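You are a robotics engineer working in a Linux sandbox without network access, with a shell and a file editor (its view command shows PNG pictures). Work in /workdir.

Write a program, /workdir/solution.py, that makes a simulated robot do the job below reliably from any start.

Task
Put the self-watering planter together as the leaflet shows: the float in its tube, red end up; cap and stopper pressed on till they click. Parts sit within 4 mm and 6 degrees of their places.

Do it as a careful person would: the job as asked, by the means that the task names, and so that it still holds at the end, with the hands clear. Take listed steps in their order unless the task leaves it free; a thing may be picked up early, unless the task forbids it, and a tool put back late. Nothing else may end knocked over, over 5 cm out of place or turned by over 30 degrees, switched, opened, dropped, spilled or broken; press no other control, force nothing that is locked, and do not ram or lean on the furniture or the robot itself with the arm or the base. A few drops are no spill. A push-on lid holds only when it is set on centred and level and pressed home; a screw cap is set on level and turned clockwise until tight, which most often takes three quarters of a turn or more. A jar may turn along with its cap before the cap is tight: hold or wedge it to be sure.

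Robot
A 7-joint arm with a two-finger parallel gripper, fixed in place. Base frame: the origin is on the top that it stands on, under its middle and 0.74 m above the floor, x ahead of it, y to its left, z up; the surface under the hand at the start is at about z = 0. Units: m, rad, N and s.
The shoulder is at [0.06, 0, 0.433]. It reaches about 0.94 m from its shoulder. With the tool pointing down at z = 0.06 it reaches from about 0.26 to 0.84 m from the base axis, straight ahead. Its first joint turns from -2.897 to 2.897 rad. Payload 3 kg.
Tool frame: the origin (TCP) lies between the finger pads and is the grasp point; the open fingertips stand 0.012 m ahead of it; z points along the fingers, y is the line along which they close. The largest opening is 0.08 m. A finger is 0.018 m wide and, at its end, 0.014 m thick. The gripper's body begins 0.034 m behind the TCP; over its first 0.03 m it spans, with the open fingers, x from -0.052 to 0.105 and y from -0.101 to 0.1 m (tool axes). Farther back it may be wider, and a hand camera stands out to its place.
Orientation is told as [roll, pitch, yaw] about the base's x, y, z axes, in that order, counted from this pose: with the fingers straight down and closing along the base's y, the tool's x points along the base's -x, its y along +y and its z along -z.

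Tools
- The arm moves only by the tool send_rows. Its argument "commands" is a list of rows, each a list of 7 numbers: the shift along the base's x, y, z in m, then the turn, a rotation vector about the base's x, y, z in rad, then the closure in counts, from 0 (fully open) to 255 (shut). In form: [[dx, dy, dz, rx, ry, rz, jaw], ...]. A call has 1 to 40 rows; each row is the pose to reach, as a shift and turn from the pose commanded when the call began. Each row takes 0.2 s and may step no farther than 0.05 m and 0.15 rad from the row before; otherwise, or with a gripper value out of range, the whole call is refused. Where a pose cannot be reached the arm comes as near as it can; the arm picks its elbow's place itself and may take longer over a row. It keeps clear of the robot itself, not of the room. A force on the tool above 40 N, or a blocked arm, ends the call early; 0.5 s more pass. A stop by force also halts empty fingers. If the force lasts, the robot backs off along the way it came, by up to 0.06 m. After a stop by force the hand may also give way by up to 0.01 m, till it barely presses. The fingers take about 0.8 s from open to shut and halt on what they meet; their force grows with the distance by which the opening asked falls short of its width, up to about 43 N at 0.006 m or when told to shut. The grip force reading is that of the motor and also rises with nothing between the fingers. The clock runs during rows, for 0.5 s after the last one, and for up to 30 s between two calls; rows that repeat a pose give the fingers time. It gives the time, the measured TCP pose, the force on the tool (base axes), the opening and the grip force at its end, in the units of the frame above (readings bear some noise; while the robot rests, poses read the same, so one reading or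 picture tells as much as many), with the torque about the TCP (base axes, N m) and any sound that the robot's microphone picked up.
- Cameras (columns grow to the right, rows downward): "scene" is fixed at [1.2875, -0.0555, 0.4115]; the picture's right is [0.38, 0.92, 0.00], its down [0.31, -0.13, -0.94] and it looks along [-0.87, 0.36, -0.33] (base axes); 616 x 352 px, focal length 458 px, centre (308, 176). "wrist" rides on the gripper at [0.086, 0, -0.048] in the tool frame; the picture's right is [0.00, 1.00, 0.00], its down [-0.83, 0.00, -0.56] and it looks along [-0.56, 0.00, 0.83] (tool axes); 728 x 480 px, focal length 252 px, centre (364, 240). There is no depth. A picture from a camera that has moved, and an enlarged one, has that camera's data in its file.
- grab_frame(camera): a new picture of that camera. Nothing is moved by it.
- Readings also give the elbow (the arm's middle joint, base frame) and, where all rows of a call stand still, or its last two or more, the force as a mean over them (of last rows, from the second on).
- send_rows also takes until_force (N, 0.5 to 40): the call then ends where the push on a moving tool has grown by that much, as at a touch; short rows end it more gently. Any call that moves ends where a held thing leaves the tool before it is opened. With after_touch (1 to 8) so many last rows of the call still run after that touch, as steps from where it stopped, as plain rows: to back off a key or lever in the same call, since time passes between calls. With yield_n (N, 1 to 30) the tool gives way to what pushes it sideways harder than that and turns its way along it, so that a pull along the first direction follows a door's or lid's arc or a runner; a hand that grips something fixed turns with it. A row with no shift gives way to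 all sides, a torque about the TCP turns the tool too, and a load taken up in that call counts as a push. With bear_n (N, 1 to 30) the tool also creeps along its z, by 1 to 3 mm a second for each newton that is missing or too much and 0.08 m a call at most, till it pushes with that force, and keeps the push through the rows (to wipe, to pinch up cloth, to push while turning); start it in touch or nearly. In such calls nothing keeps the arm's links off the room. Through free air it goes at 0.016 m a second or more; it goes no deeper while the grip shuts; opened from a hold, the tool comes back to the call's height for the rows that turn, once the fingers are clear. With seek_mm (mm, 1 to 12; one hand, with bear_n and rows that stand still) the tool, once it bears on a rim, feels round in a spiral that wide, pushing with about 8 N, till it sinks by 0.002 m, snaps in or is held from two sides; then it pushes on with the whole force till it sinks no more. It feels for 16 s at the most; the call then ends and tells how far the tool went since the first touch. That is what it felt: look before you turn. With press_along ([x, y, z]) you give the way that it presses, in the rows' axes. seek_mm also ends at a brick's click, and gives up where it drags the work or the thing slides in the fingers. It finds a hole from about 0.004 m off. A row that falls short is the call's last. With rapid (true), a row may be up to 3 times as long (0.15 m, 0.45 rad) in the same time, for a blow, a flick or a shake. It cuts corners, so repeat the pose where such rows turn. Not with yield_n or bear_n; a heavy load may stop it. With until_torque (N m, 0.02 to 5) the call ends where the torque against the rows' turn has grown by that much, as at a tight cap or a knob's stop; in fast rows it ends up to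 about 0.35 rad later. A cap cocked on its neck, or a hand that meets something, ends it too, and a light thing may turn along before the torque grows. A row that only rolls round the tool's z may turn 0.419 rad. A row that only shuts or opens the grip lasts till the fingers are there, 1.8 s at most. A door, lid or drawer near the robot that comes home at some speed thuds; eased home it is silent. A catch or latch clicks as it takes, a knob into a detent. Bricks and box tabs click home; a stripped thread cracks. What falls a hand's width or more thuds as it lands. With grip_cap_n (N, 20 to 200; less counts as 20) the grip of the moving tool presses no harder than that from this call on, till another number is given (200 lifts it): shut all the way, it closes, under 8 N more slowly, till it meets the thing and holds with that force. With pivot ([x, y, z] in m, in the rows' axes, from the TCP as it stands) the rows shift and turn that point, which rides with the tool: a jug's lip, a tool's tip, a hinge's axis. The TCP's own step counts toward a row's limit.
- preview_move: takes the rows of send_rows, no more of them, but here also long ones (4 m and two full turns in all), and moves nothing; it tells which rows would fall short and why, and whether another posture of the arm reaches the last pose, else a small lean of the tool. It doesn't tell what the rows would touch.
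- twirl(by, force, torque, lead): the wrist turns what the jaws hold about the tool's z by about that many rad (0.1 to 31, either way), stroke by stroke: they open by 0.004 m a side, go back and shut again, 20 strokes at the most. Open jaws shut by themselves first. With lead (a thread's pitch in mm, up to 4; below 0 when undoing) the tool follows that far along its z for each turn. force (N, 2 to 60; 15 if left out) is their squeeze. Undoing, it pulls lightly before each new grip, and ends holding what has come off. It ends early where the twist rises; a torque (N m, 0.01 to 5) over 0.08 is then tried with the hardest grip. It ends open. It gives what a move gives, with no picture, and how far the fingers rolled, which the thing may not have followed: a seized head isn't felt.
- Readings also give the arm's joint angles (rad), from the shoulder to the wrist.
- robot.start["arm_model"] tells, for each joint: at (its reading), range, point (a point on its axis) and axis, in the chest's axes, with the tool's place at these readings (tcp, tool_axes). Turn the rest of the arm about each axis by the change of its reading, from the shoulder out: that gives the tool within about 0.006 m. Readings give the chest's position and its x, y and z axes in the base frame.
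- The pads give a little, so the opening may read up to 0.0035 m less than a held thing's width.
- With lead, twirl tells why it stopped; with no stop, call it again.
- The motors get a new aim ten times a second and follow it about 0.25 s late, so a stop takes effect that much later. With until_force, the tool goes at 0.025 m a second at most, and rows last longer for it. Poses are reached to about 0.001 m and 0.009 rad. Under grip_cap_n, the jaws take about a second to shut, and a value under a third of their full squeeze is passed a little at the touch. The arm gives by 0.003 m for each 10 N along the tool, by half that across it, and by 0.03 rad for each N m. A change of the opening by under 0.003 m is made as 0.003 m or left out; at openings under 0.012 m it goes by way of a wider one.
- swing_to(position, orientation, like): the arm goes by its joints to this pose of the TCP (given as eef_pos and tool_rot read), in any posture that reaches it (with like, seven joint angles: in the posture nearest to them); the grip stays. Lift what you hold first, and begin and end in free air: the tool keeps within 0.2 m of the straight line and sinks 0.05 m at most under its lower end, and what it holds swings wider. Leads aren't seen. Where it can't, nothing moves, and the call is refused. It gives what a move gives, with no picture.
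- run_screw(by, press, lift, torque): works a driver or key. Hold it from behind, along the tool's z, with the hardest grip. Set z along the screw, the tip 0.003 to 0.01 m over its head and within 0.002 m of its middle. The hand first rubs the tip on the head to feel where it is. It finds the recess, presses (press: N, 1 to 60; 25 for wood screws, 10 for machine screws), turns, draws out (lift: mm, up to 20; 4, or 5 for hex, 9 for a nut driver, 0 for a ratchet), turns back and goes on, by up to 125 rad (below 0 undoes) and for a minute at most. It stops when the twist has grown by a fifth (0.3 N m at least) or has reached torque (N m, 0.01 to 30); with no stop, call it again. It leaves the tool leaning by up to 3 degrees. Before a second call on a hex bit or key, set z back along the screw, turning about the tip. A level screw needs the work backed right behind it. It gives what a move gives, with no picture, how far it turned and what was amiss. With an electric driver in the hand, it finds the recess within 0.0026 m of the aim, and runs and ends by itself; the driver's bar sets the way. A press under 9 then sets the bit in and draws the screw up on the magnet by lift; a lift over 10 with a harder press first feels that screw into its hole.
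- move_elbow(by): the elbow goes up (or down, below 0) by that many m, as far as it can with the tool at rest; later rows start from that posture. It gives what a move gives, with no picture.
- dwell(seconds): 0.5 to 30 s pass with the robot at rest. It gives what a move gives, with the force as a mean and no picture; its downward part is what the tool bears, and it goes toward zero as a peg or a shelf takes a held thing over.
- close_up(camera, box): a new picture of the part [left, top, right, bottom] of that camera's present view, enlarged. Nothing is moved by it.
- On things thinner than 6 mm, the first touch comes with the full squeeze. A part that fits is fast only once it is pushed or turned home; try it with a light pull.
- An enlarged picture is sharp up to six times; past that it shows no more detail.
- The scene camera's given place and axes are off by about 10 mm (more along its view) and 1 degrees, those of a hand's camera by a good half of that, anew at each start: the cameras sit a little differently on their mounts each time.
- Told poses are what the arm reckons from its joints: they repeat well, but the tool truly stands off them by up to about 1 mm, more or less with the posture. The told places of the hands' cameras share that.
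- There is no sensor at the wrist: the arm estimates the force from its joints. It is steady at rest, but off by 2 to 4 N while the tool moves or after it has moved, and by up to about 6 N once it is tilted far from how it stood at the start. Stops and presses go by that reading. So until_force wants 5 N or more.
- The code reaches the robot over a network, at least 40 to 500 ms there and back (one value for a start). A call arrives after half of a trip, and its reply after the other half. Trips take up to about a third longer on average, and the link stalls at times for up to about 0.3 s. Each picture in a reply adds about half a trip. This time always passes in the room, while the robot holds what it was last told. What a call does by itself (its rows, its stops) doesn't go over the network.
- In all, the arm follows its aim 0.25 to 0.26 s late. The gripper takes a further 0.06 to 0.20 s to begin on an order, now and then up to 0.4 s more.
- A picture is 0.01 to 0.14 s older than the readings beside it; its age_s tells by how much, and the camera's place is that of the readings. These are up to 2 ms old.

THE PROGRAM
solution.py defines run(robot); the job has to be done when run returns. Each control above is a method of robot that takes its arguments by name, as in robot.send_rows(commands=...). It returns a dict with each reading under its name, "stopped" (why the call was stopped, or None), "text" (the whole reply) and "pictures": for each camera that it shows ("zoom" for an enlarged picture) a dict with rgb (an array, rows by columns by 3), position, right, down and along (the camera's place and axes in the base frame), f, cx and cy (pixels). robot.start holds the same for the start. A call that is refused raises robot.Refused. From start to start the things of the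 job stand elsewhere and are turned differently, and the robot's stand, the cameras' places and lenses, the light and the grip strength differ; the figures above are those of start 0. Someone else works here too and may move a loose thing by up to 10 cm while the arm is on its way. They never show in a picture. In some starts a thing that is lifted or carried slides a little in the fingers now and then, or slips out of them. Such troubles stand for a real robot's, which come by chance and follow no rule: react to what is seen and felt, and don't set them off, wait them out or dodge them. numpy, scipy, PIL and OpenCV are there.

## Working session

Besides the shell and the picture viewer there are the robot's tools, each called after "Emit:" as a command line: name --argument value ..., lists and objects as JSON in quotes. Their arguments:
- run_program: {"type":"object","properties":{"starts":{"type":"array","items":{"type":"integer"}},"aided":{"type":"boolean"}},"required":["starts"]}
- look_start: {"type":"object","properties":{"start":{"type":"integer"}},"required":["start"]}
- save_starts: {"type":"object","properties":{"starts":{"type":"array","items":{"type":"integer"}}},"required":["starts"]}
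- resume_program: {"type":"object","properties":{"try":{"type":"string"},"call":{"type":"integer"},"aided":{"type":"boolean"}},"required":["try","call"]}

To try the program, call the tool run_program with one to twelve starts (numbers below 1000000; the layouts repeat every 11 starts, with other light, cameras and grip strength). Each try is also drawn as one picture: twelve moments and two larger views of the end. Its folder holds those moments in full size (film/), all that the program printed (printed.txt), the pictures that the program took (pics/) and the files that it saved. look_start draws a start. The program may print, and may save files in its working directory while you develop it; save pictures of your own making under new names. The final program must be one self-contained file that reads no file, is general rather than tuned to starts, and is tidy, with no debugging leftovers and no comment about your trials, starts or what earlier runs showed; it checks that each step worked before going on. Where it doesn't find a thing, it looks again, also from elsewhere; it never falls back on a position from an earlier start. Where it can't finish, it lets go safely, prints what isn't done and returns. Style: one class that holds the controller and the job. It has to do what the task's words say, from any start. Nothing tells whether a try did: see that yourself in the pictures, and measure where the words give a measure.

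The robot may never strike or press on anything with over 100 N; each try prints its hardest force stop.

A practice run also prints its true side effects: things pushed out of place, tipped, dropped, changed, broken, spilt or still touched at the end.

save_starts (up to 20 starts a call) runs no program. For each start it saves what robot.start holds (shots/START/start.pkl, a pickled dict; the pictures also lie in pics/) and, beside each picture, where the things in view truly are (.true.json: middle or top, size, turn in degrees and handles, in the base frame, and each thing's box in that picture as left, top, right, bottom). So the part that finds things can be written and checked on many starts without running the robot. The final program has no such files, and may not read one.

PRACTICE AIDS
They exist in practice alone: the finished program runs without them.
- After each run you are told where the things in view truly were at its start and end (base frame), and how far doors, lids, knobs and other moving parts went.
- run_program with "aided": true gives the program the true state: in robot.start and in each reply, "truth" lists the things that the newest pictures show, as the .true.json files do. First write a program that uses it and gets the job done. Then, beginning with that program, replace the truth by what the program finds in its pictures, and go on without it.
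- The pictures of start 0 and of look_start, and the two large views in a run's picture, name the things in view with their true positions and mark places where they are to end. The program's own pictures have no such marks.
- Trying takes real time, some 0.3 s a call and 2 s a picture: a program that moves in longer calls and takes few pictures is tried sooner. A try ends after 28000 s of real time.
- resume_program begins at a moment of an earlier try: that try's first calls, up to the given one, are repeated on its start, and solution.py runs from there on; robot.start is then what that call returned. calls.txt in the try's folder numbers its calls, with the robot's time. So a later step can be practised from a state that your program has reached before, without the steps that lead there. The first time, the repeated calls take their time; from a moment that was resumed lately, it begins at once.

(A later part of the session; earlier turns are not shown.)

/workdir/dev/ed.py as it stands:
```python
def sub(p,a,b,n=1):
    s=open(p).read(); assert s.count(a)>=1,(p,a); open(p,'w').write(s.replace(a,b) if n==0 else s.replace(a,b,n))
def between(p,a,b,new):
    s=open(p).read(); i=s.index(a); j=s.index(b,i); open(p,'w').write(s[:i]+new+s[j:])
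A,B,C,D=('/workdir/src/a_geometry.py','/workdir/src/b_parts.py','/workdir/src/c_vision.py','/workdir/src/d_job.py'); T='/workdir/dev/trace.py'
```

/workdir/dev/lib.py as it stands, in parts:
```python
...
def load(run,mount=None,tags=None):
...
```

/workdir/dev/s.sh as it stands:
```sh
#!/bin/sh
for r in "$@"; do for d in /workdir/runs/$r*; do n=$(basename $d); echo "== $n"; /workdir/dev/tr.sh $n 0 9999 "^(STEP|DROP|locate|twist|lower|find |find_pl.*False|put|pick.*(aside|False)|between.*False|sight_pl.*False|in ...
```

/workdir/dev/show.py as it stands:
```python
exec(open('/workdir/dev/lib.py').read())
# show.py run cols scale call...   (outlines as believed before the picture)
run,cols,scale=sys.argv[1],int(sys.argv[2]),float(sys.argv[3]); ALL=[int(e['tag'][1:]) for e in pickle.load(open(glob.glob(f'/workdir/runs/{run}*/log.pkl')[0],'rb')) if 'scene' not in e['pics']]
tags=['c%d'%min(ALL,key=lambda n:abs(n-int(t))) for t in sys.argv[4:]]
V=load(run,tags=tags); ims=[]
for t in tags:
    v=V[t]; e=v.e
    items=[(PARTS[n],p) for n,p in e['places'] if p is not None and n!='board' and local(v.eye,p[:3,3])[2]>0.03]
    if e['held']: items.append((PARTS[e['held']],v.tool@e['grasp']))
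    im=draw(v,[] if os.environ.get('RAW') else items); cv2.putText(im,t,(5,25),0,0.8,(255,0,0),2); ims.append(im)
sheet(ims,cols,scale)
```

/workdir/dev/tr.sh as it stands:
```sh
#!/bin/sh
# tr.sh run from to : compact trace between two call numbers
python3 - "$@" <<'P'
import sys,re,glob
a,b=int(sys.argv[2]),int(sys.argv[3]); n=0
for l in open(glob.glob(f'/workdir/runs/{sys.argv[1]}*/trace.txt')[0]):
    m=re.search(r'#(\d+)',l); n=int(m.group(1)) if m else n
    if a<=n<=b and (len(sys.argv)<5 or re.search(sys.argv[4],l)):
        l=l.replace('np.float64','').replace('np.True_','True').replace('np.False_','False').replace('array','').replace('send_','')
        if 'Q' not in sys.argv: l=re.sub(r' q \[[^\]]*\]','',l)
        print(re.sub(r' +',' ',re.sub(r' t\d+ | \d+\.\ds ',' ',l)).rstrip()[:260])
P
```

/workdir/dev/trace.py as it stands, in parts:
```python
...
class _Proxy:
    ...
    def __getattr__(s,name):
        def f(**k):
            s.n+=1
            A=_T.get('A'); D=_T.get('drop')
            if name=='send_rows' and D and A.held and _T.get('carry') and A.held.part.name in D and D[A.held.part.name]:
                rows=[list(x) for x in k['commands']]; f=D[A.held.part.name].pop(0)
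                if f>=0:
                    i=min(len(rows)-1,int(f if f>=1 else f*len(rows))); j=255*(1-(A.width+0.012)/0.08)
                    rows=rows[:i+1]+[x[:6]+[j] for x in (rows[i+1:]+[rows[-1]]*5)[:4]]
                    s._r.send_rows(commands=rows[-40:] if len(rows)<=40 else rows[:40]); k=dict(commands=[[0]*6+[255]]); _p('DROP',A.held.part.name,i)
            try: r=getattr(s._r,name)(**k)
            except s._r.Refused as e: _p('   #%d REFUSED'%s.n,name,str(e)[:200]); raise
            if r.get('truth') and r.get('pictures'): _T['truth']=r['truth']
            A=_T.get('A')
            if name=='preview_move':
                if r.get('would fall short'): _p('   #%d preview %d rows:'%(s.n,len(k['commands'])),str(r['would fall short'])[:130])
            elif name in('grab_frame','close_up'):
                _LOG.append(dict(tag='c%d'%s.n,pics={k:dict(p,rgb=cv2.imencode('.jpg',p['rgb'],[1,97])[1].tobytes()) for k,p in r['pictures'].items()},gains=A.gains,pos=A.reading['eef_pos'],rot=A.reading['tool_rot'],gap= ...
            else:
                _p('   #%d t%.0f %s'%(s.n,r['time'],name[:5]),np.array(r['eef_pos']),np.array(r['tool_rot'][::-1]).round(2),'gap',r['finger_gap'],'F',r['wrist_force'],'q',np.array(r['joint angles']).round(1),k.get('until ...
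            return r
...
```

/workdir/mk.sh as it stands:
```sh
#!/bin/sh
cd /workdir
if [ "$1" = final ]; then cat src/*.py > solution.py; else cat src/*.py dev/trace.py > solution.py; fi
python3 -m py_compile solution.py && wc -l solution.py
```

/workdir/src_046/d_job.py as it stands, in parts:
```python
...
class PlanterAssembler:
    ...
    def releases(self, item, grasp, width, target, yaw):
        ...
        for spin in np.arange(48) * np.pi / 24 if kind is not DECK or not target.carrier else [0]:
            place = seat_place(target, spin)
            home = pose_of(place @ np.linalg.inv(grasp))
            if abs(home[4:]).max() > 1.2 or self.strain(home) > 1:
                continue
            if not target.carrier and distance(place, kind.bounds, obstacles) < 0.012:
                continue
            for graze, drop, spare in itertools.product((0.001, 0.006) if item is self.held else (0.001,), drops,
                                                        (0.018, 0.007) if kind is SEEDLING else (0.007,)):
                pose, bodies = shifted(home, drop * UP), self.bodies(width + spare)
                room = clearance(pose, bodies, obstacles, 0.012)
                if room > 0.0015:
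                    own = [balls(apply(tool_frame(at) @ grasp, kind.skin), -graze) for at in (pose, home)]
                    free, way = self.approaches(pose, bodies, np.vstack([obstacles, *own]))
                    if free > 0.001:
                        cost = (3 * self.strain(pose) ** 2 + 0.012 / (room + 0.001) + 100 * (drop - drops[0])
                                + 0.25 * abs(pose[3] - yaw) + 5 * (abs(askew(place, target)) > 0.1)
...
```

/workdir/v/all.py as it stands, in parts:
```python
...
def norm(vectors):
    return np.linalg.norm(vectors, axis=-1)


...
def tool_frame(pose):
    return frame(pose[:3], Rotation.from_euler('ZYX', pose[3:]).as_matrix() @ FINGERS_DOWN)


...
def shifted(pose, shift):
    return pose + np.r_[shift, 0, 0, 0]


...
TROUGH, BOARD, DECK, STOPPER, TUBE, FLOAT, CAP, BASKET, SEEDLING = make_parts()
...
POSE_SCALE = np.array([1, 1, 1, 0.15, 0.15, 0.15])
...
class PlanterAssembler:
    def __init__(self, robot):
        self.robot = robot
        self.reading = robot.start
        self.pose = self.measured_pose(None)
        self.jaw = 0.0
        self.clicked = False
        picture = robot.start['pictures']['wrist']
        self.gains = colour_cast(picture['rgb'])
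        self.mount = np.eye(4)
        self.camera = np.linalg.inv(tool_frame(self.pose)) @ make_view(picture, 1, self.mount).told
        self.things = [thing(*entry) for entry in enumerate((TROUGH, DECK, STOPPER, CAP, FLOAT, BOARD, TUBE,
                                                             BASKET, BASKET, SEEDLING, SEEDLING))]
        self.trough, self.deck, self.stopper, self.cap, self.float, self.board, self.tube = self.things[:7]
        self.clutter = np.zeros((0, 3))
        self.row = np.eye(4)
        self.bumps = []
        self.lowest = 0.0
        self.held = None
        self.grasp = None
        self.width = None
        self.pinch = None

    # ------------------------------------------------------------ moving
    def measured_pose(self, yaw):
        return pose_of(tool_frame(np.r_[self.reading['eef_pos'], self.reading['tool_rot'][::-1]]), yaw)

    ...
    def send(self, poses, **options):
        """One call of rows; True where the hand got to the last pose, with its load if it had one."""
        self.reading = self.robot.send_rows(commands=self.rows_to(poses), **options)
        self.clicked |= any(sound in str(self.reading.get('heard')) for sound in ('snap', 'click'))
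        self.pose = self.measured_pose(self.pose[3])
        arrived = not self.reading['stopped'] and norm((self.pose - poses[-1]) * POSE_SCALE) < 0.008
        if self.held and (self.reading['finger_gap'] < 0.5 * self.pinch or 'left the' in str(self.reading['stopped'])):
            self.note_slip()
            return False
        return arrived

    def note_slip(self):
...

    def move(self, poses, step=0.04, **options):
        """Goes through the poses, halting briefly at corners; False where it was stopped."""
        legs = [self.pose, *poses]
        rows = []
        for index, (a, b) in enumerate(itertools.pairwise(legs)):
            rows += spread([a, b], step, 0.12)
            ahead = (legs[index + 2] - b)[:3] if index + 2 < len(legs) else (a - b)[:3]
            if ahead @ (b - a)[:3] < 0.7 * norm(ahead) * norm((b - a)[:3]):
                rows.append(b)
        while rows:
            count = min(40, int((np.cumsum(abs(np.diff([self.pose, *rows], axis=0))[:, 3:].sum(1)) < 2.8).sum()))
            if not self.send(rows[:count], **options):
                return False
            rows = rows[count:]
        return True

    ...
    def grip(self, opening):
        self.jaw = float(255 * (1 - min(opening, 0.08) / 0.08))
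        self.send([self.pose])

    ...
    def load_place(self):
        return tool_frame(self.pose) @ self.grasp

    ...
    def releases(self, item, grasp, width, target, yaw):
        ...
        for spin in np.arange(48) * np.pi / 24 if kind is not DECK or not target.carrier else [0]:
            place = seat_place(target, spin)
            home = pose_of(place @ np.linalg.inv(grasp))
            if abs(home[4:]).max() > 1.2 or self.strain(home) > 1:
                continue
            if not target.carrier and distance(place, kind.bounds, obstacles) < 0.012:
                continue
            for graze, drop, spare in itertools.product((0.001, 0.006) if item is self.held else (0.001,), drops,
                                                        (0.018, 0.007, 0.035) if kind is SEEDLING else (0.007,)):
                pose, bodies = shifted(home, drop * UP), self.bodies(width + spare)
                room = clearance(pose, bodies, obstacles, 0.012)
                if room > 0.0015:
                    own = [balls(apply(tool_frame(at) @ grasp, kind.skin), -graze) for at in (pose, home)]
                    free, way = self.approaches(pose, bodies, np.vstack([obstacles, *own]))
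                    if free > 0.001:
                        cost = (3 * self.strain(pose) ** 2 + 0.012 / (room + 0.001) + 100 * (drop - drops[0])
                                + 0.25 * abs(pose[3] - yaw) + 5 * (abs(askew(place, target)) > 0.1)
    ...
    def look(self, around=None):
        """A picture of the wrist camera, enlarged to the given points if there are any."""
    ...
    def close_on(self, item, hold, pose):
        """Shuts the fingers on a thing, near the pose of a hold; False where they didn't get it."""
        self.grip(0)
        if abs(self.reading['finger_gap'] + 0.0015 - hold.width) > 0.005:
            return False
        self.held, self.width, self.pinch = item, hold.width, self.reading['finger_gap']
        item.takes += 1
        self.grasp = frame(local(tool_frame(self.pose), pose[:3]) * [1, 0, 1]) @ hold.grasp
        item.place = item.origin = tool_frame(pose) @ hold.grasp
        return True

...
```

View /workdir/v/a.png

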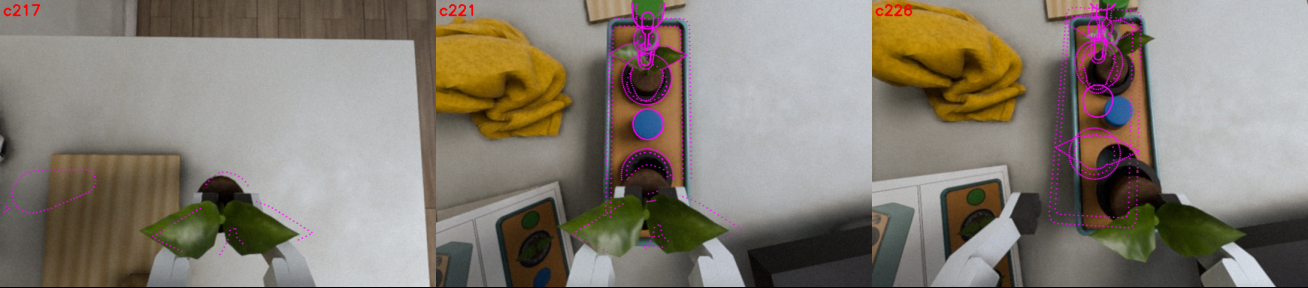

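```bash
cd /workdir; cat > /tmp/e.py <<'E'
exec(open('dev/ed.py').read())
between(D,'''        if self.held and (self.reading['finger_gap'] < 0.5 * self.pinch''','''    def move(''','''        if self.held and (self.reading['finger_gap'] < self.width - 0.009 or 'left the' in str(self.reading['stopped'])):
            self.held.place, self.held.missing, self.held = self.load_place(), True, None
            self.grip(self.width + 0.007)
            return False
        return arrived

''')
sub(D,'''        self.clicked |= any(sound in str(self.reading.get('heard')) for sound in ('snap', 'click'))
        self.pose = self.measured_pose(self.pose[3])
        arrived = not self.reading['stopped'] and norm((self.pose - poses[-1]) * POSE_SCALE) < 0.008
        if self.held and (self.reading['finger_gap'] < self.width - 0.009 or 'left the' in str(self.reading['stopped'])):
''','''        self.clicked |= any(sound in str(self.reading.get('heard')) for sound in ('snap', 'click'))
        self.pose, stopped = self.measured_pose(self.pose[3]), self.reading['stopped']
        if self.held and (self.reading['finger_gap'] < self.width - 0.009 or 'left the' in str(stopped)):
''')
sub(D,'''            return False
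        return arrived
''','''            return False
        return not stopped and norm((self.pose - poses[-1]) * POSE_SCALE) < 0.008
''')
sub(D,'''        self.pinch = None
''','')
sub(D,'''        self.held, self.width, self.pinch = item, hold.width, self.reading['finger_gap']
        item.takes += 1
''','''        self.held, self.width, item.takes = item, hold.width, item.takes + 1
''')
sub(D,"(0.018, 0.007, 0.035) if kind is SEEDLING","(0.018, 0.007) if kind is SEEDLING")
sub(D,'''        """Shuts the fingers on a thing, near the pose of a hold; False where they didn't get it."""
        self.grip(0)
''','''        """Shuts the fingers on a thing, near the pose of a hold; False where they didn't get it.

        They are not told to shut all the way on a seedling: should its plug slip, they would jam under the leaves.
        """
        self.grip(hold.width - 0.011 if item.part is SEEDLING else 0)
''')
sub(T,"k=dict(commands=[[0]*6+[255]])","k=dict(commands=[[0]*6+[A.jaw]])")
sub(T,"'gap',r['finger_gap'],","'gap',r['finger_gap'],'G%.0f'%r['grip_force'],")
E
python3 /tmp/e.py; awk 'length>120' src/*.py
cat > dev/exp.py <<'E'
A.reading=A.robot._r.start; A.pose=A.measured_pose(3.14); A.jaw=255.0; A.held=None
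item=[t for t in A.things if t.part is SEEDLING and not t.carrier][0]; item.origin=item.place
A.width=0.0372; A.grasp=np.linalg.inv(tool_frame(np.array([0.734,0.312,0.067,3.138,0.66,0])))@item.place
A.move([shifted(A.pose,[0,-0.17,0.0])],0.02)
A.move([np.r_[A.pose[:2],0.0585,A.pose[3:]]],0.01)
A.grip(0.05); A.grip(0.0262); A.grip(0.0262);  A.grip(0.05); A.move([shifted(A.pose,[0.002,0,0.012])],0.01); A.grip(0.0262)
A.move([shifted(A.pose,[0,0,0.04])],0.01); A.look()
A.grip(0.0442); A.look()
A.move([shifted(A.pose,[0,0,0.08])],0.02); A.look()
E
./mk.sh
```

```text
2200 solution.py
```

Emit:
resume_program --try "048_start226" --call 219 --aided true

```text
start 226: the program ran to its end; ended at 601 s after 14 calls; force stops 0; side effects: none; picture: runs/054_start226/film.png
truly, at the start (base frame, m): planter trough middle [0.305, 0.3, 0.035], turned -11.0 degrees; planter deck middle [0.012, 0.276, 0.012], turned 16.0 degrees; gauge tube middle [0.544, 0.229, 0.061], turned 0.0 degrees; gauge float middle [0.604, 0.229, 0.053], turned 0.0 degrees; net basket middle [0.534, 0.309, 0.032], turned 0.0 degrees; seedling plug middle [0.674, 0.31, 0.056], turned 0.0 degrees; net basket middle [0.606, 0.309, 0.032], turned 0.0 degrees; seedling plug middle [0.737, 0.31, 0.056], turned 0.0 degrees; filler stopper middle [0.734, 0.23, 0.021], turned 0.0 degrees; gauge cap middle [0.669, 0.23, 0.016], turned 0.0 degrees; seedling board middle [0.634, 0.274, 0.018], turned 0.0 degrees
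truly, at the end (base frame, m): planter trough middle [0.305, 0.3, 0.035], turned -11.0 degrees; planter deck middle [0.306, 0.3, 0.07], turned -11.0 degrees; gauge tube middle [0.412, 0.28, 0.062], turned -5.0 degrees; gauge float middle [0.411, 0.281, 0.058], turned 5.0 degrees; net basket middle [0.362, 0.29, 0.051], turned 72.0 degrees; seedling plug middle [0.361, 0.29, 0.079], turned -10.0 degrees; net basket middle [0.25, 0.311, 0.051], turned 4.0 degrees; seedling plug middle [0.665, 0.147, 0.02], turned 109.0 degrees; filler stopper middle [0.306, 0.3, 0.084], turned -4.0 degrees; gauge cap middle [0.412, 0.28, 0.111], turned 4.0 degrees; seedling board middle [0.634, 0.274, 0.018], turned 0.0 degrees; tea towel middle [0.732, 0.505, 0.023], its own corners [[0.594, 0.516, 0.001], [0.739, 0.437, 0.001], [0.84, 0.577, 0.001], [0.701, 0.584, 0.012]], 23% lying open
```

```bash
cd /workdir; cat runs/054_start226/trace.txt | grep -v "off \[" | sed -E 's/ q \[[^]]*\]//' | cut -c1-150 | head -40; RAW=1 python3 dev/show.py 054_start226 3 0.6 $(python3 -c "
import pickle;print(' '.join(e['tag'][1:] for e in pickle.load(open('/workdir/runs/054_start226/log.pkl','rb'))[:3]))")
```

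```text
   #210 t586 send_ [0.734 0.142 0.107] [-3.14  0.66 -0.  ] gap 0.0343 G38 F [0.9, -0.9, 0.1]    
   #211 t588 send_ [0.734 0.142 0.058] [-3.14  0.66 -0.  ] gap 0.0343 G38 F [0.1, -1.9, 0.3]    
   #212 t589 send_ [0.734 0.142 0.058] [-3.14  0.66 -0.  ] gap 0.0503 G0 F [0.0, -1.9, 0.6]    
   #213 t590 send_ [0.734 0.142 0.058] [-3.14  0.66  0.  ] gap 0.0343 G31 F [0.1, -1.9, 0.7]    
   #214 t591 send_ [0.734 0.142 0.058] [-3.14  0.66 -0.  ] gap 0.0343 G30 F [0.0, -1.9, 0.7]    
   #215 t592 send_ [0.734 0.142 0.058] [-3.14  0.66 -0.  ] gap 0.0503 G0 F [0.0, -2.0, 0.6]    
   #216 t594 send_ [0.736 0.143 0.07 ] [-3.14  0.66 -0.  ] gap 0.0503 G0 F [0.3, -1.2, 0.3]    
   #217 t595 send_ [0.736 0.143 0.07 ] [-3.14  0.66 -0.  ] gap 0.0261 G0 F [0.3, -1.3, 0.3]    
   #218 t597 send_ [0.737 0.142 0.11 ] [-3.14  0.66 -0.  ] gap 0.0261 G0 F [0.2, 0.0, -0.5]    
   #220 t598 send_ [0.737 0.142 0.11 ] [-3.14  0.66 -0.  ] gap 0.0445 G0 F [0.2, 0.0, -0.1]    
   #222 t601 send_ [0.736 0.141 0.191] [-3.14  0.66  0.  ] gap 0.0445 G0 F [-0.2, -0.5, 0.6]    
```

View /workdir/v/a.png

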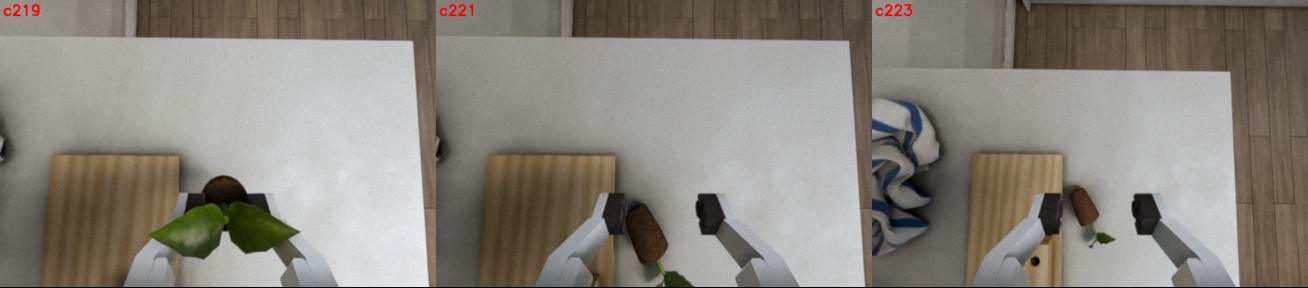

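```bash
cd /workdir; sed -i 's/hold.width - 0.011 if/hold.width - 0.014 if/' src/d_job.py; rm dev/exp.py; echo "dict(stopper=[R()],seedling=[R(),-1,R()])" > dev/drops.txt; ./mk.sh
```

```text
2200 solution.py
```

Emit:
run_program --starts '[230,231,232,233,234,235]' --aided true

```text
start 230: the program ran to its end; ended at 1240 s after 506 calls; force stops 0; side effects: none; picture: runs/055_start230/film.png
truly, at the start (base frame, m): planter trough middle [0.428, 0.263, 0.035], turned -5.0 degrees; planter deck middle [0.08, 0.261, 0.012], turned 7.0 degrees; gauge tube middle [0.645, 0.235, 0.061], turned 0.0 degrees; gauge float middle [0.705, 0.235, 0.053], turned 0.0 degrees; net basket middle [0.635, 0.315, 0.032], turned 0.0 degrees; seedling plug middle [0.775, 0.315, 0.056], turned 0.0 degrees; net basket middle [0.707, 0.315, 0.032], turned 0.0 degrees; seedling plug middle [0.838, 0.315, 0.056], turned 0.0 degrees; filler stopper middle [0.835, 0.235, 0.021], turned 0.0 degrees; gauge cap middle [0.77, 0.235, 0.016], turned 0.0 degrees; planter leaflet middle [0.171, 0.529, 0.133], turned -2.0 degrees; yellow t-shirt middle [0.526, 0.508, 0.032], its own corners (two of the hem, then the upper outer ends) [[0.531, 0.429, 0.001], [0.522, 0.501, 0.001], [0.624, 0.557, 0.001], [0.449, 0.453, 0.001]], the middle of its top edge [0.548, 0.592, 0.005], 20% lying open
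truly, at the end (base frame, m): planter trough middle [0.428, 0.263, 0.035], turned -5.0 degrees; planter deck middle [0.429, 0.264, 0.07], turned -5.0 degrees; gauge tube middle [0.537, 0.256, 0.062], turned 3.0 degrees; gauge float middle [0.537, 0.255, 0.058], turned 3.0 degrees; net basket middle [0.484, 0.26, 0.051], turned 33.0 degrees; seedling plug middle [0.302, 0.409, 0.02], turned -71.0 degrees; net basket middle [0.373, 0.269, 0.051], turned 11.0 degrees; seedling plug middle [0.484, 0.259, 0.079], turned -5.0 degrees; filler stopper middle [0.429, 0.264, 0.084], turned 1.0 degrees; gauge cap middle [0.537, 0.256, 0.111], turned 11.0 degrees; yellow t-shirt middle [0.526, 0.508, 0.032], its own corners (two of the hem, then the upper outer ends) [[0.531, 0.429, 0.001], [0.522, 0.501, 0.001], [0.624, 0.557, 0.001], [0.449, 0.453, 0.001]], the middle of its top edge [0.548, 0.592, 0.005], 21% lying open; planter leaflet middle [0.171, 0.529, 0.133], turned -2.0 degrees; seedling board middle [0.735, 0.28, 0.018], turned 0.0 degrees
FAIL seedling

start 231: the program ran to its end; ended at 954 s after 404 calls; force stops 0; side effects: none; picture: runs/055_start231/film.png
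truly, at the start (base frame, m): planter trough middle [0.444, 0.282, 0.035], turned 2.0 degrees; planter deck middle [0.131, 0.299, 0.012], turned 24.0 degrees; gauge tube middle [0.645, 0.235, 0.061], turned 0.0 degrees; gauge float middle [0.705, 0.235, 0.053], turned 0.0 degrees; net basket middle [0.635, 0.315, 0.032], turned 0.0 degrees; seedling plug middle [0.775, 0.315, 0.056], turned 0.0 degrees; net basket middle [0.707, 0.315, 0.032], turned 0.0 degrees; seedling plug middle [0.838, 0.315, 0.056], turned 0.0 degrees; filler stopper middle [0.835, 0.235, 0.021], turned 0.0 degrees; gauge cap middle [0.77, 0.235, 0.016], turned 0.0 degrees; seedling board middle [0.735, 0.28, 0.018], turned 0.0 degrees
truly, at the end (base frame, m): planter trough middle [0.444, 0.282, 0.035], turned 2.0 degrees; planter deck middle [0.445, 0.282, 0.07], turned 2.0 degrees; gauge tube middle [0.553, 0.286, 0.062], turned 2.0 degrees; gauge float middle [0.553, 0.285, 0.058], turned -14.0 degrees; net basket middle [0.501, 0.284, 0.051], turned -27.0 degrees; seedling plug middle [0.442, 0.2, 0.02], turned -85.0 degrees; net basket middle [0.39, 0.281, 0.051], turned 24.0 degrees; seedling plug middle [0.502, 0.283, 0.079], turned -179.0 degrees; filler stopper middle [0.445, 0.282, 0.084], turned 96.0 degrees; gauge cap middle [0.553, 0.286, 0.111], turned 1.0 degrees; yellow t-shirt middle [0.526, 0.508, 0.032], its own corners (two of the hem, then the upper outer ends) [[0.531, 0.429, 0.001], [0.522, 0.501, 0.001], [0.624, 0.557, 0.001], [0.449, 0.453, 0.001]], the middle of its top edge [0.548, 0.592, 0.005], 20% lying open; seedling board middle [0.735, 0.28, 0.018], turned 0.0 degrees
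FAIL seedling

start 232: the program ran to its end; ended at 1028 s after 430 calls; force stops 0; side effects: none; picture: runs/055_start232/film.png
truly, at the start (base frame, m): planter trough middle [0.312, 0.268, 0.035], turned 1.0 degrees; planter deck middle [0.007, 0.296, 0.012], turned 24.0 degrees; gauge tube middle [0.545, 0.235, 0.061], turned 0.0 degrees; gauge float middle [0.605, 0.235, 0.053], turned 0.0 degrees; net basket middle [0.535, 0.315, 0.032], turned 0.0 degrees; seedling plug middle [0.675, 0.315, 0.056], turned 0.0 degrees; net basket middle [0.607, 0.315, 0.032], turned 0.0 degrees; seedling plug middle [0.738, 0.315, 0.056], turned 0.0 degrees; filler stopper middle [0.735, 0.235, 0.021], turned 0.0 degrees; gauge cap middle [0.67, 0.235, 0.016], turned 0.0 degrees; yellow t-shirt middle [0.426, 0.508, 0.032], its own corners (two of the hem, then the upper outer ends) [[0.43, 0.429, 0.001], [0.422, 0.501, 0.001], [0.524, 0.557, 0.001], [0.349, 0.453, 0.001]], the middle of its top edge [0.448, 0.592, 0.005], 20% lying open; seedling board middle [0.635, 0.28, 0.018], turned 0.0 degrees; planter leaflet middle [0.023, 0.537, 0.133], turned 4.0 degrees
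truly, at the end (base frame, m): planter trough middle [0.312, 0.268, 0.035], turned 1.0 degrees; planter deck middle [0.312, 0.268, 0.07], turned 2.0 degrees; gauge tube middle [0.421, 0.271, 0.062], turned 2.0 degrees; gauge float middle [0.422, 0.271, 0.058], turned 2.0 degrees; net basket middle [0.369, 0.27, 0.051], turned 1.0 degrees; seedling plug middle [0.326, 0.191, 0.02], turned 85.0 degrees; net basket middle [0.256, 0.267, 0.051], turned 10.0 degrees; seedling plug middle [0.368, 0.27, 0.079], turned -178.0 degrees; filler stopper middle [0.312, 0.268, 0.084], turned 113.0 degrees; gauge cap middle [0.421, 0.271, 0.111], turned 2.0 degrees; yellow t-shirt middle [0.426, 0.508, 0.032], its own corners (two of the hem, then the upper outer ends) [[0.43, 0.429, 0.001], [0.422, 0.501, 0.001], [0.524, 0.557, 0.001], [0.349, 0.453, 0.001]], the middle of its top edge [0.448, 0.592, 0.005], 20% lying open; seedling board middle [0.635, 0.28, 0.018], turned 0.0 degrees
FAIL seedling

start 233: the program ran to its end; ended at 1481 s after 660 calls; force stops 0; side effects: none; picture: runs/055_start233/film.png
truly, at the start (base frame, m): planter trough middle [0.423, 0.297, 0.035], turned -3.0 degrees; planter deck middle [0.12, 0.291, 0.012], turned -18.0 degrees; gauge tube middle [0.645, 0.235, 0.061], turned 0.0 degrees; gauge float middle [0.705, 0.235, 0.053], turned 0.0 degrees; net basket middle [0.635, 0.315, 0.032], turned 0.0 degrees; seedling plug middle [0.775, 0.315, 0.056], turned 0.0 degrees; net basket middle [0.707, 0.315, 0.032], turned 0.0 degrees; seedling plug middle [0.838, 0.315, 0.056], turned 0.0 degrees; filler stopper middle [0.835, 0.235, 0.021], turned 0.0 degrees; gauge cap middle [0.77, 0.235, 0.016], turned 0.0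 degrees; seedling board middle [0.735, 0.28, 0.018], turned 0.0 degrees
truly, at the end (base frame, m): planter trough middle [0.423, 0.297, 0.035], turned -3.0 degrees; planter deck middle [0.422, 0.298, 0.07], turned -3.0 degrees; gauge tube middle [0.529, 0.292, 0.062], turned -3.0 degrees; gauge float middle [0.53, 0.293, 0.058], turned -5.0 degrees; net basket middle [0.478, 0.295, 0.051], turned 0.0 degrees; seedling plug middle [0.618, 0.447, 0.02], turned 174.0 degrees; net basket middle [0.365, 0.301, 0.051], turned 3.0 degrees; seedling plug middle [0.479, 0.293, 0.079], turned -3.0 degrees; filler stopper middle [0.912, 0.155, 0.012], turned 134.0 degrees; gauge cap middle [0.529, 0.292, 0.111], turned -10.0 degrees; yellow t-shirt middle [0.526, 0.508, 0.032], its own corners (two of the hem, then the upper outer ends) [[0.531, 0.429, 0.001], [0.522, 0.501, 0.001], [0.624, 0.557, 0.001], [0.449, 0.453, 0.001]], the middle of its top edge [0.548, 0.592, 0.005], 20% lying open; seedling board middle [0.735, 0.28, 0.018], turned 0.0 degrees; planter leaflet middle [0.165, 0.531, 0.133], turned 6.0 degrees
FAIL stopper
FAIL seedling

start 234: the program ran to its end; ended at 788 s after 348 calls; force stops 0; side effects: none; picture: runs/055_start234/film.png
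truly, at the start (base frame, m): planter trough middle [0.427, 0.294, 0.035], turned 4.0 degrees; planter deck middle [0.112, 0.265, 0.012], turned -18.0 degrees; gauge tube middle [0.645, 0.235, 0.061], turned 0.0 degrees; gauge float middle [0.705, 0.235, 0.053], turned 0.0 degrees; net basket middle [0.635, 0.315, 0.032], turned 0.0 degrees; seedling plug middle [0.775, 0.315, 0.056], turned 0.0 degrees; net basket middle [0.707, 0.315, 0.032], turned 0.0 degrees; seedling plug middle [0.838, 0.315, 0.056], turned 0.0 degrees; filler stopper middle [0.835, 0.235, 0.021], turned 0.0 degrees; gauge cap middle [0.77, 0.235, 0.016], turned 0.0 degrees; planter leaflet middle [0.195, 0.527, 0.133], turned -2.0 degrees; yellow t-shirt middle [0.526, 0.508, 0.032], its own corners (two of the hem, then the upper outer ends) [[0.53, 0.429, 0.001], [0.522, 0.501, 0.001], [0.624, 0.557, 0.001], [0.449, 0.453, 0.001]], the middle of its top edge [0.548, 0.592, 0.005], 20% lying open
truly, at the end (base frame, m): planter trough middle [0.427, 0.294, 0.035], turned 4.0 degrees; planter deck middle [0.427, 0.295, 0.07], turned 4.0 degrees; gauge tube middle [0.535, 0.303, 0.062], turned -4.0 degrees; gauge float middle [0.535, 0.303, 0.058], turned 3.0 degrees; net basket middle [0.483, 0.3, 0.051], turned 13.0 degrees; seedling plug middle [0.482, 0.298, 0.079], turned 3.0 degrees; net basket middle [0.37, 0.29, 0.051], turned 27.0 degrees; seedling plug middle [0.371, 0.29, 0.079], turned 4.0 degrees; filler stopper middle [0.323, 0.209, 0.015], turned -74.0 degrees; gauge cap middle [0.535, 0.303, 0.111], turned 4.0 degrees; yellow t-shirt middle [0.526, 0.508, 0.032], its own corners (two of the hem, then the upper outer ends) [[0.53, 0.429, 0.001], [0.522, 0.501, 0.001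], [0.624, 0.557, 0.001], [0.449, 0.453, 0.001]], the middle of its top edge [0.548, 0.592, 0.005], 20% lying open; seedling board middle [0.735, 0.28, 0.018], turned 0.0 degrees; planter leaflet middle [0.195, 0.527, 0.133], turned -2.0 degrees
FAIL stopper

start 235: the program ran to its end; ended at 894 s after 361 calls; force stops 0; side effects: none; picture: runs/055_start235/film.png
truly, at the start (base frame, m): planter trough middle [0.403, 0.262, 0.035], turned 11.0 degrees; planter deck middle [0.079, 0.27, 0.012], turned 14.0 degrees; gauge tube middle [0.645, 0.235, 0.061], turned 0.0 degrees; gauge float middle [0.705, 0.235, 0.053], turned 0.0 degrees; net basket middle [0.635, 0.315, 0.032], turned 0.0 degrees; seedling plug middle [0.775, 0.315, 0.056], turned 0.0 degrees; net basket middle [0.707, 0.315, 0.032], turned 0.0 degrees; seedling plug middle [0.838, 0.315, 0.056], turned 0.0 degrees; filler stopper middle [0.835, 0.235, 0.021], turned 0.0 degrees; gauge cap middle [0.77, 0.235, 0.016], turned 0.0 degrees; planter leaflet middle [0.112, 0.524, 0.133], turned -2.0 degrees; yellow t-shirt middle [0.526, 0.508, 0.032], its own corners (two of the hem, then the upper outer ends) [[0.531, 0.429, 0.001], [0.522, 0.501, 0.001], [0.624, 0.557, 0.001], [0.449, 0.453, 0.001]], the middle of its top edge [0.548, 0.592, 0.005], 20% lying open
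truly, at the end (base frame, m): planter trough middle [0.403, 0.262, 0.035], turned 11.0 degrees; planter deck middle [0.404, 0.262, 0.07], turned 11.0 degrees; gauge tube middle [0.51, 0.283, 0.062], turned 3.0 degrees; gauge float middle [0.511, 0.282, 0.058], turned 3.0 degrees; net basket middle [0.458, 0.272, 0.051], turned 17.0 degrees; seedling plug middle [0.458, 0.272, 0.079], turned 12.0 degrees; net basket middle [0.348, 0.252, 0.051], turned 18.0 degrees; seedling plug middle [0.349, 0.253, 0.079], turned -169.0 degrees; filler stopper middle [0.404, 0.262, 0.084], turned -3.0 degrees; gauge cap middle [0.51, 0.283, 0.111], turned 4.0 degrees; yellow t-shirt middle [0.526, 0.508, 0.032], its own corners (two of the hem, then the upper outer ends) [[0.531, 0.429, 0.001], [0.522, 0.501, 0.001], [0.624, 0.557, 0.001], [0.449, 0.453, 0.001]], the middle of its top edge [0.548, 0.592, 0.005], 20% lying open; seedling board middle [0.735, 0.28, 0.018], turned 0.0 degrees
```

```bash
cd /workdir; dev/s.sh 055 | cut -c1-900
```

```text
== 055_start230
 #31deck: [0.2 0.2 1. ] #48stopper: DROP stopper 2 L 0.56 [0.834 0.173 0.012] 0 L 0.87 [0.834 0.173 0.013] 25 find #93  stopper err[ 0.4 1.9 -1.3] tilt24.6/57 between_fingers #100 False stopper err[ 0.5 6.2 -1.3] tilt24.6/57 L 0.66 [0.835 0.172 0.013] 25 find #113  stopper err[ 0.6 1.3 -1.3] tilt24.6/57 [ 1.5 0.5 -2.9] #141tube: [ 0.2 0.2 -1.1] #158float: [ 0.6 -0.2 31.1] #175cap: sight_planter #187 False deck err[0.9 0.6 0.9] dyaw0.5 [ 0.6 0.1 -0.2] #200basket: [ 0.3 0.2 -1.1] #217basket: [ 0.7 -0.1 -1.3] #235seedling: DROP seedling 19 L 0.2 [0.247 0.462 0.018] 93 L 0.11 [0.287 0.296 0.018] 93 L 0.64 [0.484 0.368 0.021] 81 find #278  seedling err[0.6 1.4 0.8] dyaw-44.5 tilt81.0/84 noplan pick #287  seedling aside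 [ 0.7 0.5 -3.1] L 0.69 [0.532 0.091 0.02 ] 84 find #304  seedling err[ 1. 0.9 -0.5] dyaw2.3 tilt84.4/84 pick #321  seedling aside [1.3 0.1 1. ] L 0.9 [0.531 0.092 0.047] 0 find
FAIL seedling
== 055_start231
 #34deck: [ 0.8 0.4 -0.1] #52stopper: DROP stopper 4 L 0.98 [0.89 0.065 0.012] 180 find #79  stopper err[0.9 1. 0. ] tilt180.0/180 noplan pick #89  stopper aside [-0. -0. -0.7] L 0.87 [0.527 0.087 0.015] 89 find #109  stopper err[ 0.5 -0.1 0.3] tilt89.4/94 [-0.2 0.5 -0.3] #129tube: [0.1 0.3 0.5] #146float: [-0.6 -0.3 30.3] #163cap: [0.5 0.1 0.3] #181basket: [ 0.2 -0.2 -1. ] #198basket: [ 0.4 0.4 -0.2] #216seedling: DROP seedling 2 L 0.8 [0.731 0.307 0.056] 0 find #248  seedling err[0.8 0.7 0.2] dyaw0.5 #259 LEFT L 0.58 [0.442 0.201 0.019] 84 find #273  seedling err[-0.2 1. -1.1] dyaw0.6 tilt83.8/84 noplan pick #273 False seedling DROP seedling 8 L 0.72 [0.788 0.142 0.019] 83 find #301  seedling err[ 0.6 0.5 -0.6] dyaw-0.4 tilt82.7/84 pick #310  seedling aside [0.4 0.1 0.8] L 0.88 [0.519 0.091 0.047] 0 find #327  seedling err[0.9 0.4 0.3] dyaw-0.3 [0.3 0.2 4. ] inspect #344  seedling err[
FAIL seedling
== 055_start232
 #30deck: [-0.4 0.4 0.9] #51stopper: DROP stopper 2 L 0.98 [0.699 0.085 0.012] 180 find #76  stopper err[-1.4 0.1 0. ] tilt180.0/180 noplan pick #85  stopper aside [ 0.1 -0.3 -1.5] L 0.89 [0.508 0.104 0.015] 89 find #102  stopper err[-1.2 -0.1 0.3] tilt89.4/93 [ 0.2 0.4 -0.8] #123tube: [ 0.5 0.6 -0.3] #140float: [ 0.4 0.2 31. ] #157cap: [ 0.6 -0. 0.2] #175basket: [ 0.1 0.7 -0.7] #192basket: [ 0.4 0.6 -0.5] #210seedling: DROP seedling 1 L 0.76 [0.656 0.313 0.056] 0 find #238  seedling err[-0.5 0. 0.2] dyaw0.1 #249 LEFT L 0.71 [0.388 0.194 0.047] 0 find #266  seedling err[-0.6 0.4 0.2] dyaw-0.4 DROP seedling 6 L 0.44 [0.325 0.191 0.017] 87 L 0.61 [0.325 0.192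 0.018] 84 find #300  seedling err[-0.5 0.5 -2.4] dyaw0.7 tilt84.4/84 noplan pick #300 False seedling #313 LEFT L 0.64 [0.684 0.347 0.027] 86 find #327  seedling err[-1.4 0.9 -2.3] dyaw4.2 tilt85.7/84 pick #336  seedling aside [-0.6 -0
FAIL seedling
== 055_start233
 #31deck: #40 LEFT L 0.94 [0.118 0.292 0.013] 1 find #58  deck err[-1.2 1.6 0.6] dyaw0.0 tilt1.1/0 [0.6 0. 0.1] #75stopper: DROP stopper 2 L 0.85 [0.911 0.156 0.012] 180 find #101  stopper err[-0.6 1.3 0. ] tilt180.0/180 noplan pick #101 False stopper noplan pick #105 False stopper plan_shove #105 None pick #105 False stopper #105tube: [-0.1 -0.6 0.5] #122float: [-0.5 0.2 31. ] #139cap: sight_planter #151 False deck err[-0.5 1.2 0.1] dyaw-0.2 sight_planter #157 False deck err[-0.5 1.2 0.1] dyaw-0.2 [ 0.2 -0.6 0.7] #165basket: [ 0.6 -0.4 -0.1] #182basket: [-0.3 0. 0.2] #200seedling: DROP seedling 3 L 0.73 [0.713 0.312 0.056] 0 find #228  seedling err[0.5 0.3 0.2] dyaw-2.0 DROP seedling 19 L 0.76 [0.523 0.183 0.02 ] 84 find #257  seedling err[0.3 1. 0.3] dyaw2.4 tilt84.0/84 noplan pick #266  seedling aside [0.7 0.2 1.1] L 0.67 [0.525 0.095 0.019] 84 find #283  seedling err[-0.5 0.8 -0.7] d
FAIL stopper
FAIL seedling
== 055_start234
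 #31deck: [0.3 0.1 0.4] #48stopper: DROP stopper 1 L 0.0 [0.835 0.236 0.021] 0 find #92 False stopper err[512.1 -72. 46. ] tilt0.2/94 pick #92 False stopper L 0.0 [0.835 0.236 0.021] 0 find #121 False stopper err[512.1 -72. 46. ] tilt0.2/94 pick #121 False stopper #121tube: [0.2 0.4 1.2] #138float: [ 0.3 0.1 31. ] #155cap: sight_planter #167 False deck err[-1.5 1.6 0.4] dyaw-0.0 [ 1.1 -0.4 0.9] #180basket: [ 0.5 -0.3 -0.1] #197basket: [ 0.6 0.1 -0.3] #214seedling: DROP seedling 3 L 0.82 [0.755 0.222 0.056] 0 find #242  seedling err[-0.7 0.3 0.2] dyaw-0.6 DROP seedling 5 L 0.72 [0.491 0.15 0.02 ] 85 find #268  seedling err[-0.3 0.9 -0.1] dyaw1.5 tilt84.5/84 pick #277  seedling aside [ 0.3 0. -0.5] L 0.83 [0.525 0.094 0.047] 0 find #295  seedling err[-0.3 0.7 0.3] dyaw0.1 [0. 0.3 5. ] inspect #312  seedling err[-1.1 1.8 0.6] dyaw0.4 #312seedling: [0.1 0.2 4.3] inspect #334  seedling err[-1
FAIL stopper
== 055_start235
 #26deck: [ 0.7 -0.1 0.6] #43stopper: DROP stopper 4 L 1.0 [0.834 0.143 0.012] 0 find #68  stopper err[ 1.2 -0.7 0. ] #77 LEFT L 1.0 [0.836 0.143 0.012] 0 find #91  stopper err[ 1.9 -0.8 0. ] [-0.9 0.4 -1. ] #112tube: [ 0.4 -0. 0.2] #132float: [ 0.2 0.1 30.5] #149cap: sight_planter #161 False deck err[ 1.8 -0.8 0.4] dyaw-0.4 sight_planter #167 False deck err[ 1.8 -0.8 0.4] dyaw-0.4 [0.6 0.4 0.1] #173basket: [-0. 0.6 -1.2] #190basket: [ 0.1 0.7 -0.9] #207seedling: DROP seedling 1 L 0.78 [0.777 0.263 0.056] 0 find #235  seedling err[ 1.7 -0.6 -0.1] dyaw0.2 tilt0.2/0 [ 0.2 0.4 -0.3] inspect #252  seedling err[ 0.8 -0.9 0.5] dyaw-0.6 #252seedling: DROP seedling 19 L 0.65 [0.546 0.139 0.019] 85 find #280  seedling err[ 0.4 -0.9 -0.7] dyaw61.8 tilt85.0/84 between_fingers #287 False seedling err[ 0.5 -2. -0.7] dyaw61.9 tilt85.0/84 L 0.65 [0.547 0.139 0.019] 85 find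 #302  seedling err[ 0.6 -0.7 
```

```bash
cd /workdir; dev/tr.sh 055_start231 216 404 "^(STEP|plan |lower|find |pick|inspect|sight_load|DROP)|left the|gap 0.0[23]" | cut -c1-150 | head -70
```

```text
inspect #216 (True, 'basket@[0.39 0.281 0.051] err[ 0.2 0.1 -0.1] tilt0.0/0', ([0.4, 0.4, 0. ]))
STEP #216 seedling
plan #217 ('seedling', (([0.776, 0.315, 0.069, 0.465, 0. , 0. ]), (0.054), ([0., 0., 1.]), (13.42)))
plan #221 ('seedling', (([0.775, 0.315, 0.069, 0.771, 0. , 0. ]), (0.054), ([0., 0., 1.]), (17.06)))
 #228 [0.775 0.316 0.07 ] [0.78 0. 0. ] gap 0.0334 G37 F [2.4, 1.4, 0.4]
 #229 [0.774 0.314 0.109] [0.78 0. 0. ] gap 0.0334 G37 F [1.3, 0.1, -0.7]
pick #229 (True, 'seedling', '')
DROP seedling 2
 #231 [0.658 0.302 0.109] [ 0.79 -0. 0. ] gap 0.0223 G0 F [1.4, 1.1, 1.3]
find #248 (True, 'seedling@[0.731 0.307 0.056] err[0.8 0.7 0.2] dyaw0.5 tilt0.0/0')
plan #249 ('seedling', (([0.731, 0.307, 0.069, 0.794, 0. , 0. ]), (0.054), ([0., 0., 1.]), (11.03)))
 #256 [0.731 0.306 0.07 ] [0.81 0. 0. ] gap 0.0334 G37 F [2.5, -0.2, 1.3]
 #257 [0.731 0.306 0.109] [ 0.81 -0. -0. ] gap 0.0334 G37 F [1.7, 1.2, 0.7]
pick #257 (True, 'seedling', '')
 #259 [0.501 0.189 0.175] [ 0.73 -0. -0. ] gap 0.0221 G0 F [2.8, -0.2, -0.4] row 26: the held thing left the tool
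find #273 (True, 'seedling@[0.442 0.201 0.019] err[-0.2 1. -1.1] dyaw0.6 tilt83.8/84')
plan #273 ('seedling', None)
plan #273 ('seedling', None)
plan #273 ('seedling', None)
plan #273 ('seedling', None)
plan #273 ('seedling', None)
pick #273 (False, 'seedling', '')
plan #277 ('seedling', (([0.836, 0.315, 0.067, 3.139, 0.66 , 0. ]), (0.055), ([-0.613, 0.002, 0.79 ]), (9.72)))
 #284 [0.838 0.316 0.067] [ 3.14 0.66 -0. ] gap 0.0345 G37 F [0.7, 0.1, -0.4]
 #285 [0.838 0.316 0.107] [-3.13 0.66 0.01] gap 0.0345 G37 F [1.1, 1.3, -1.2]
pick #285 (True, 'seedling', '')
DROP seedling 8
 #287 [0.718 0.205 0.107] [2.88 0.67 0. ] gap 0.0223 G0 F [2.3, 0.9, -2.4]
find #301 (True, 'seedling@[0.788 0.142 0.019] err[ 0.6 0.5 -0.6] dyaw-0.4 tilt82.7/84')
plan #302 ('seedling', (([ 0.783, 0.137, 0.023, 0.84 , -0.344, -0. ]), (0.055), ([0., 0., 1.]), (2.04)))
 #309 [0.784 0.137 0.023] [ 0.87 -0.34 -0. ] gap 0.0345 G37 F [2.7, 2.0, 0.8]
 #310 [0.783 0.136 0.063] [ 0.87 -0.34 0.01] gap 0.0345 G37 F [1.6, 0.5, -1.1]
pick #310 (True, 'seedling', 'aside')
 #312 [0.52 0.093 0.089] [ 0.28 1.1 -0.02] gap 0.0345 G38 F [2.4, 3.6, 2.6]
sight_load #313 ('seedling@[0.517 0.093 0.082] err[-0.5 -0.1 -0.2] dyaw-0.4 tilt1.9/3', (0.92))
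 #314 [0.521 0.093 0.069] [0.24 1.13 0.01] gap 0.0345 G38 F [2.5, 6.1, 4.5] 15
 #315 [0.521 0.093 0.055] [ 0.22 1.12 -0.01] gap 0.0345 G37 F [1.9, 5.2, 5.7] 6 row 9: touch
lower #315 (True, 'seedling', ([0.4, 0.1, 0.8]), 0, ([ 0.23, 1.13, -0. ]))
find #327 (True, 'seedling@[0.519 0.091 0.047] err[0.9 0.4 0.3] dyaw-0.3 tilt0.0/0')
plan #328 ('seedling', (([0.517, 0.092, 0.056, 3.013, 0.8 , 0. ]), (0.055), ([-0.711, 0.092, 0.697]), (8.25)))
 #335 [0.519 0.091 0.056] [ 3.02 0.8 -0. ] gap 0.0345 G37 F [0.8, 1.2, -2.0]
 #336 [0.518 0.09 0.096] [3.02 0.8 0. ] gap 0.0345 G37 F [0.1, 0.1, -1.4]
pick #336 (True, 'seedling', '')
 #338 [0.5 0.286 0.155] [2.51 0.8 0. ] gap 0.0345 G37 F [2.2, 1.4, -2.4]
sight_load #339 ('seedling@[0.502 0.285 0.146] err[1.8 0. 0.1] dyaw-0.5 tilt0.2/0', (0.78))
 #340 [0.5 0.284 0.134] [2.53 0.8 0. ] gap 0.0345 G37 F [1.0, 0.8, -0.9] 15
 #341 [0.501 0.284 0.092] [2.53 0.8 0. ] gap 0.0345 G37 F [1.0, 1.1, -1.4] 6
lower #341 (True, 'seedling', ([0.3, 0.2, 4. ]), 4, ([2.52, 0.81, 0. ]))
inspect #344 (True, 'seedling@[0.503 0.283 0.079] err[ 2. -0.5 -0. ] dyaw0.3 tilt0.0/0', ([ 0.5, -0.2, -0.2]))
 #349 [0.503 0.283 0.093] [-2.97 -0. 0. ] gap 0.0334 G37 F [0.9, 0.8, 1.0]
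 #350 [0.503 0.284 0.093] [-2.33 0. 0. ] gap 0.0334 G36 F [0.5, 0.8, 4.1] 10
inspect #353 (True, 'seedling@[0.503 0.284 0.079] err[1.4 0.9 0. ] dyaw-0.1 tilt0.0/0', ([ 0.9, 0.2, -0.1]))
STEP #353 seedling
plan #353 ('seedling', None)
plan #353 ('seedling', None)
plan #353 ('seedling', None)
plan #353 ('seedling', None)
plan #353 ('seedling', None)
pick #353 (False, 'seedling', '')
plan #356 ('seedling', None)
plan #356 ('seedling', None)
plan #356 ('seedling', None)
plan #356 ('seedling', None)
plan #356 ('seedling', None)
pick #356 (False, 'seedling', '')
pick #356 (False, 'seedling', '')
inspect #359 (True, 'seedling@[0.504 0.283 0.079] err[1.6 0.1 0. ] dyaw-0.2 tilt0.0/0', ([ 1. , -0.6, -0.1]))
find #399 (False, 'seedling@[0.391 0.281 0.079] err[-111.2 -2.1 0.1] dyaw0.7 tilt0.0/0')
inspect #399 (True, 'seedling@[0.391 0.281 0.079] err[-111.2 -2.1 0.1] dyaw0.7 tilt0.0/0', ([0., 0., 0.]))
```

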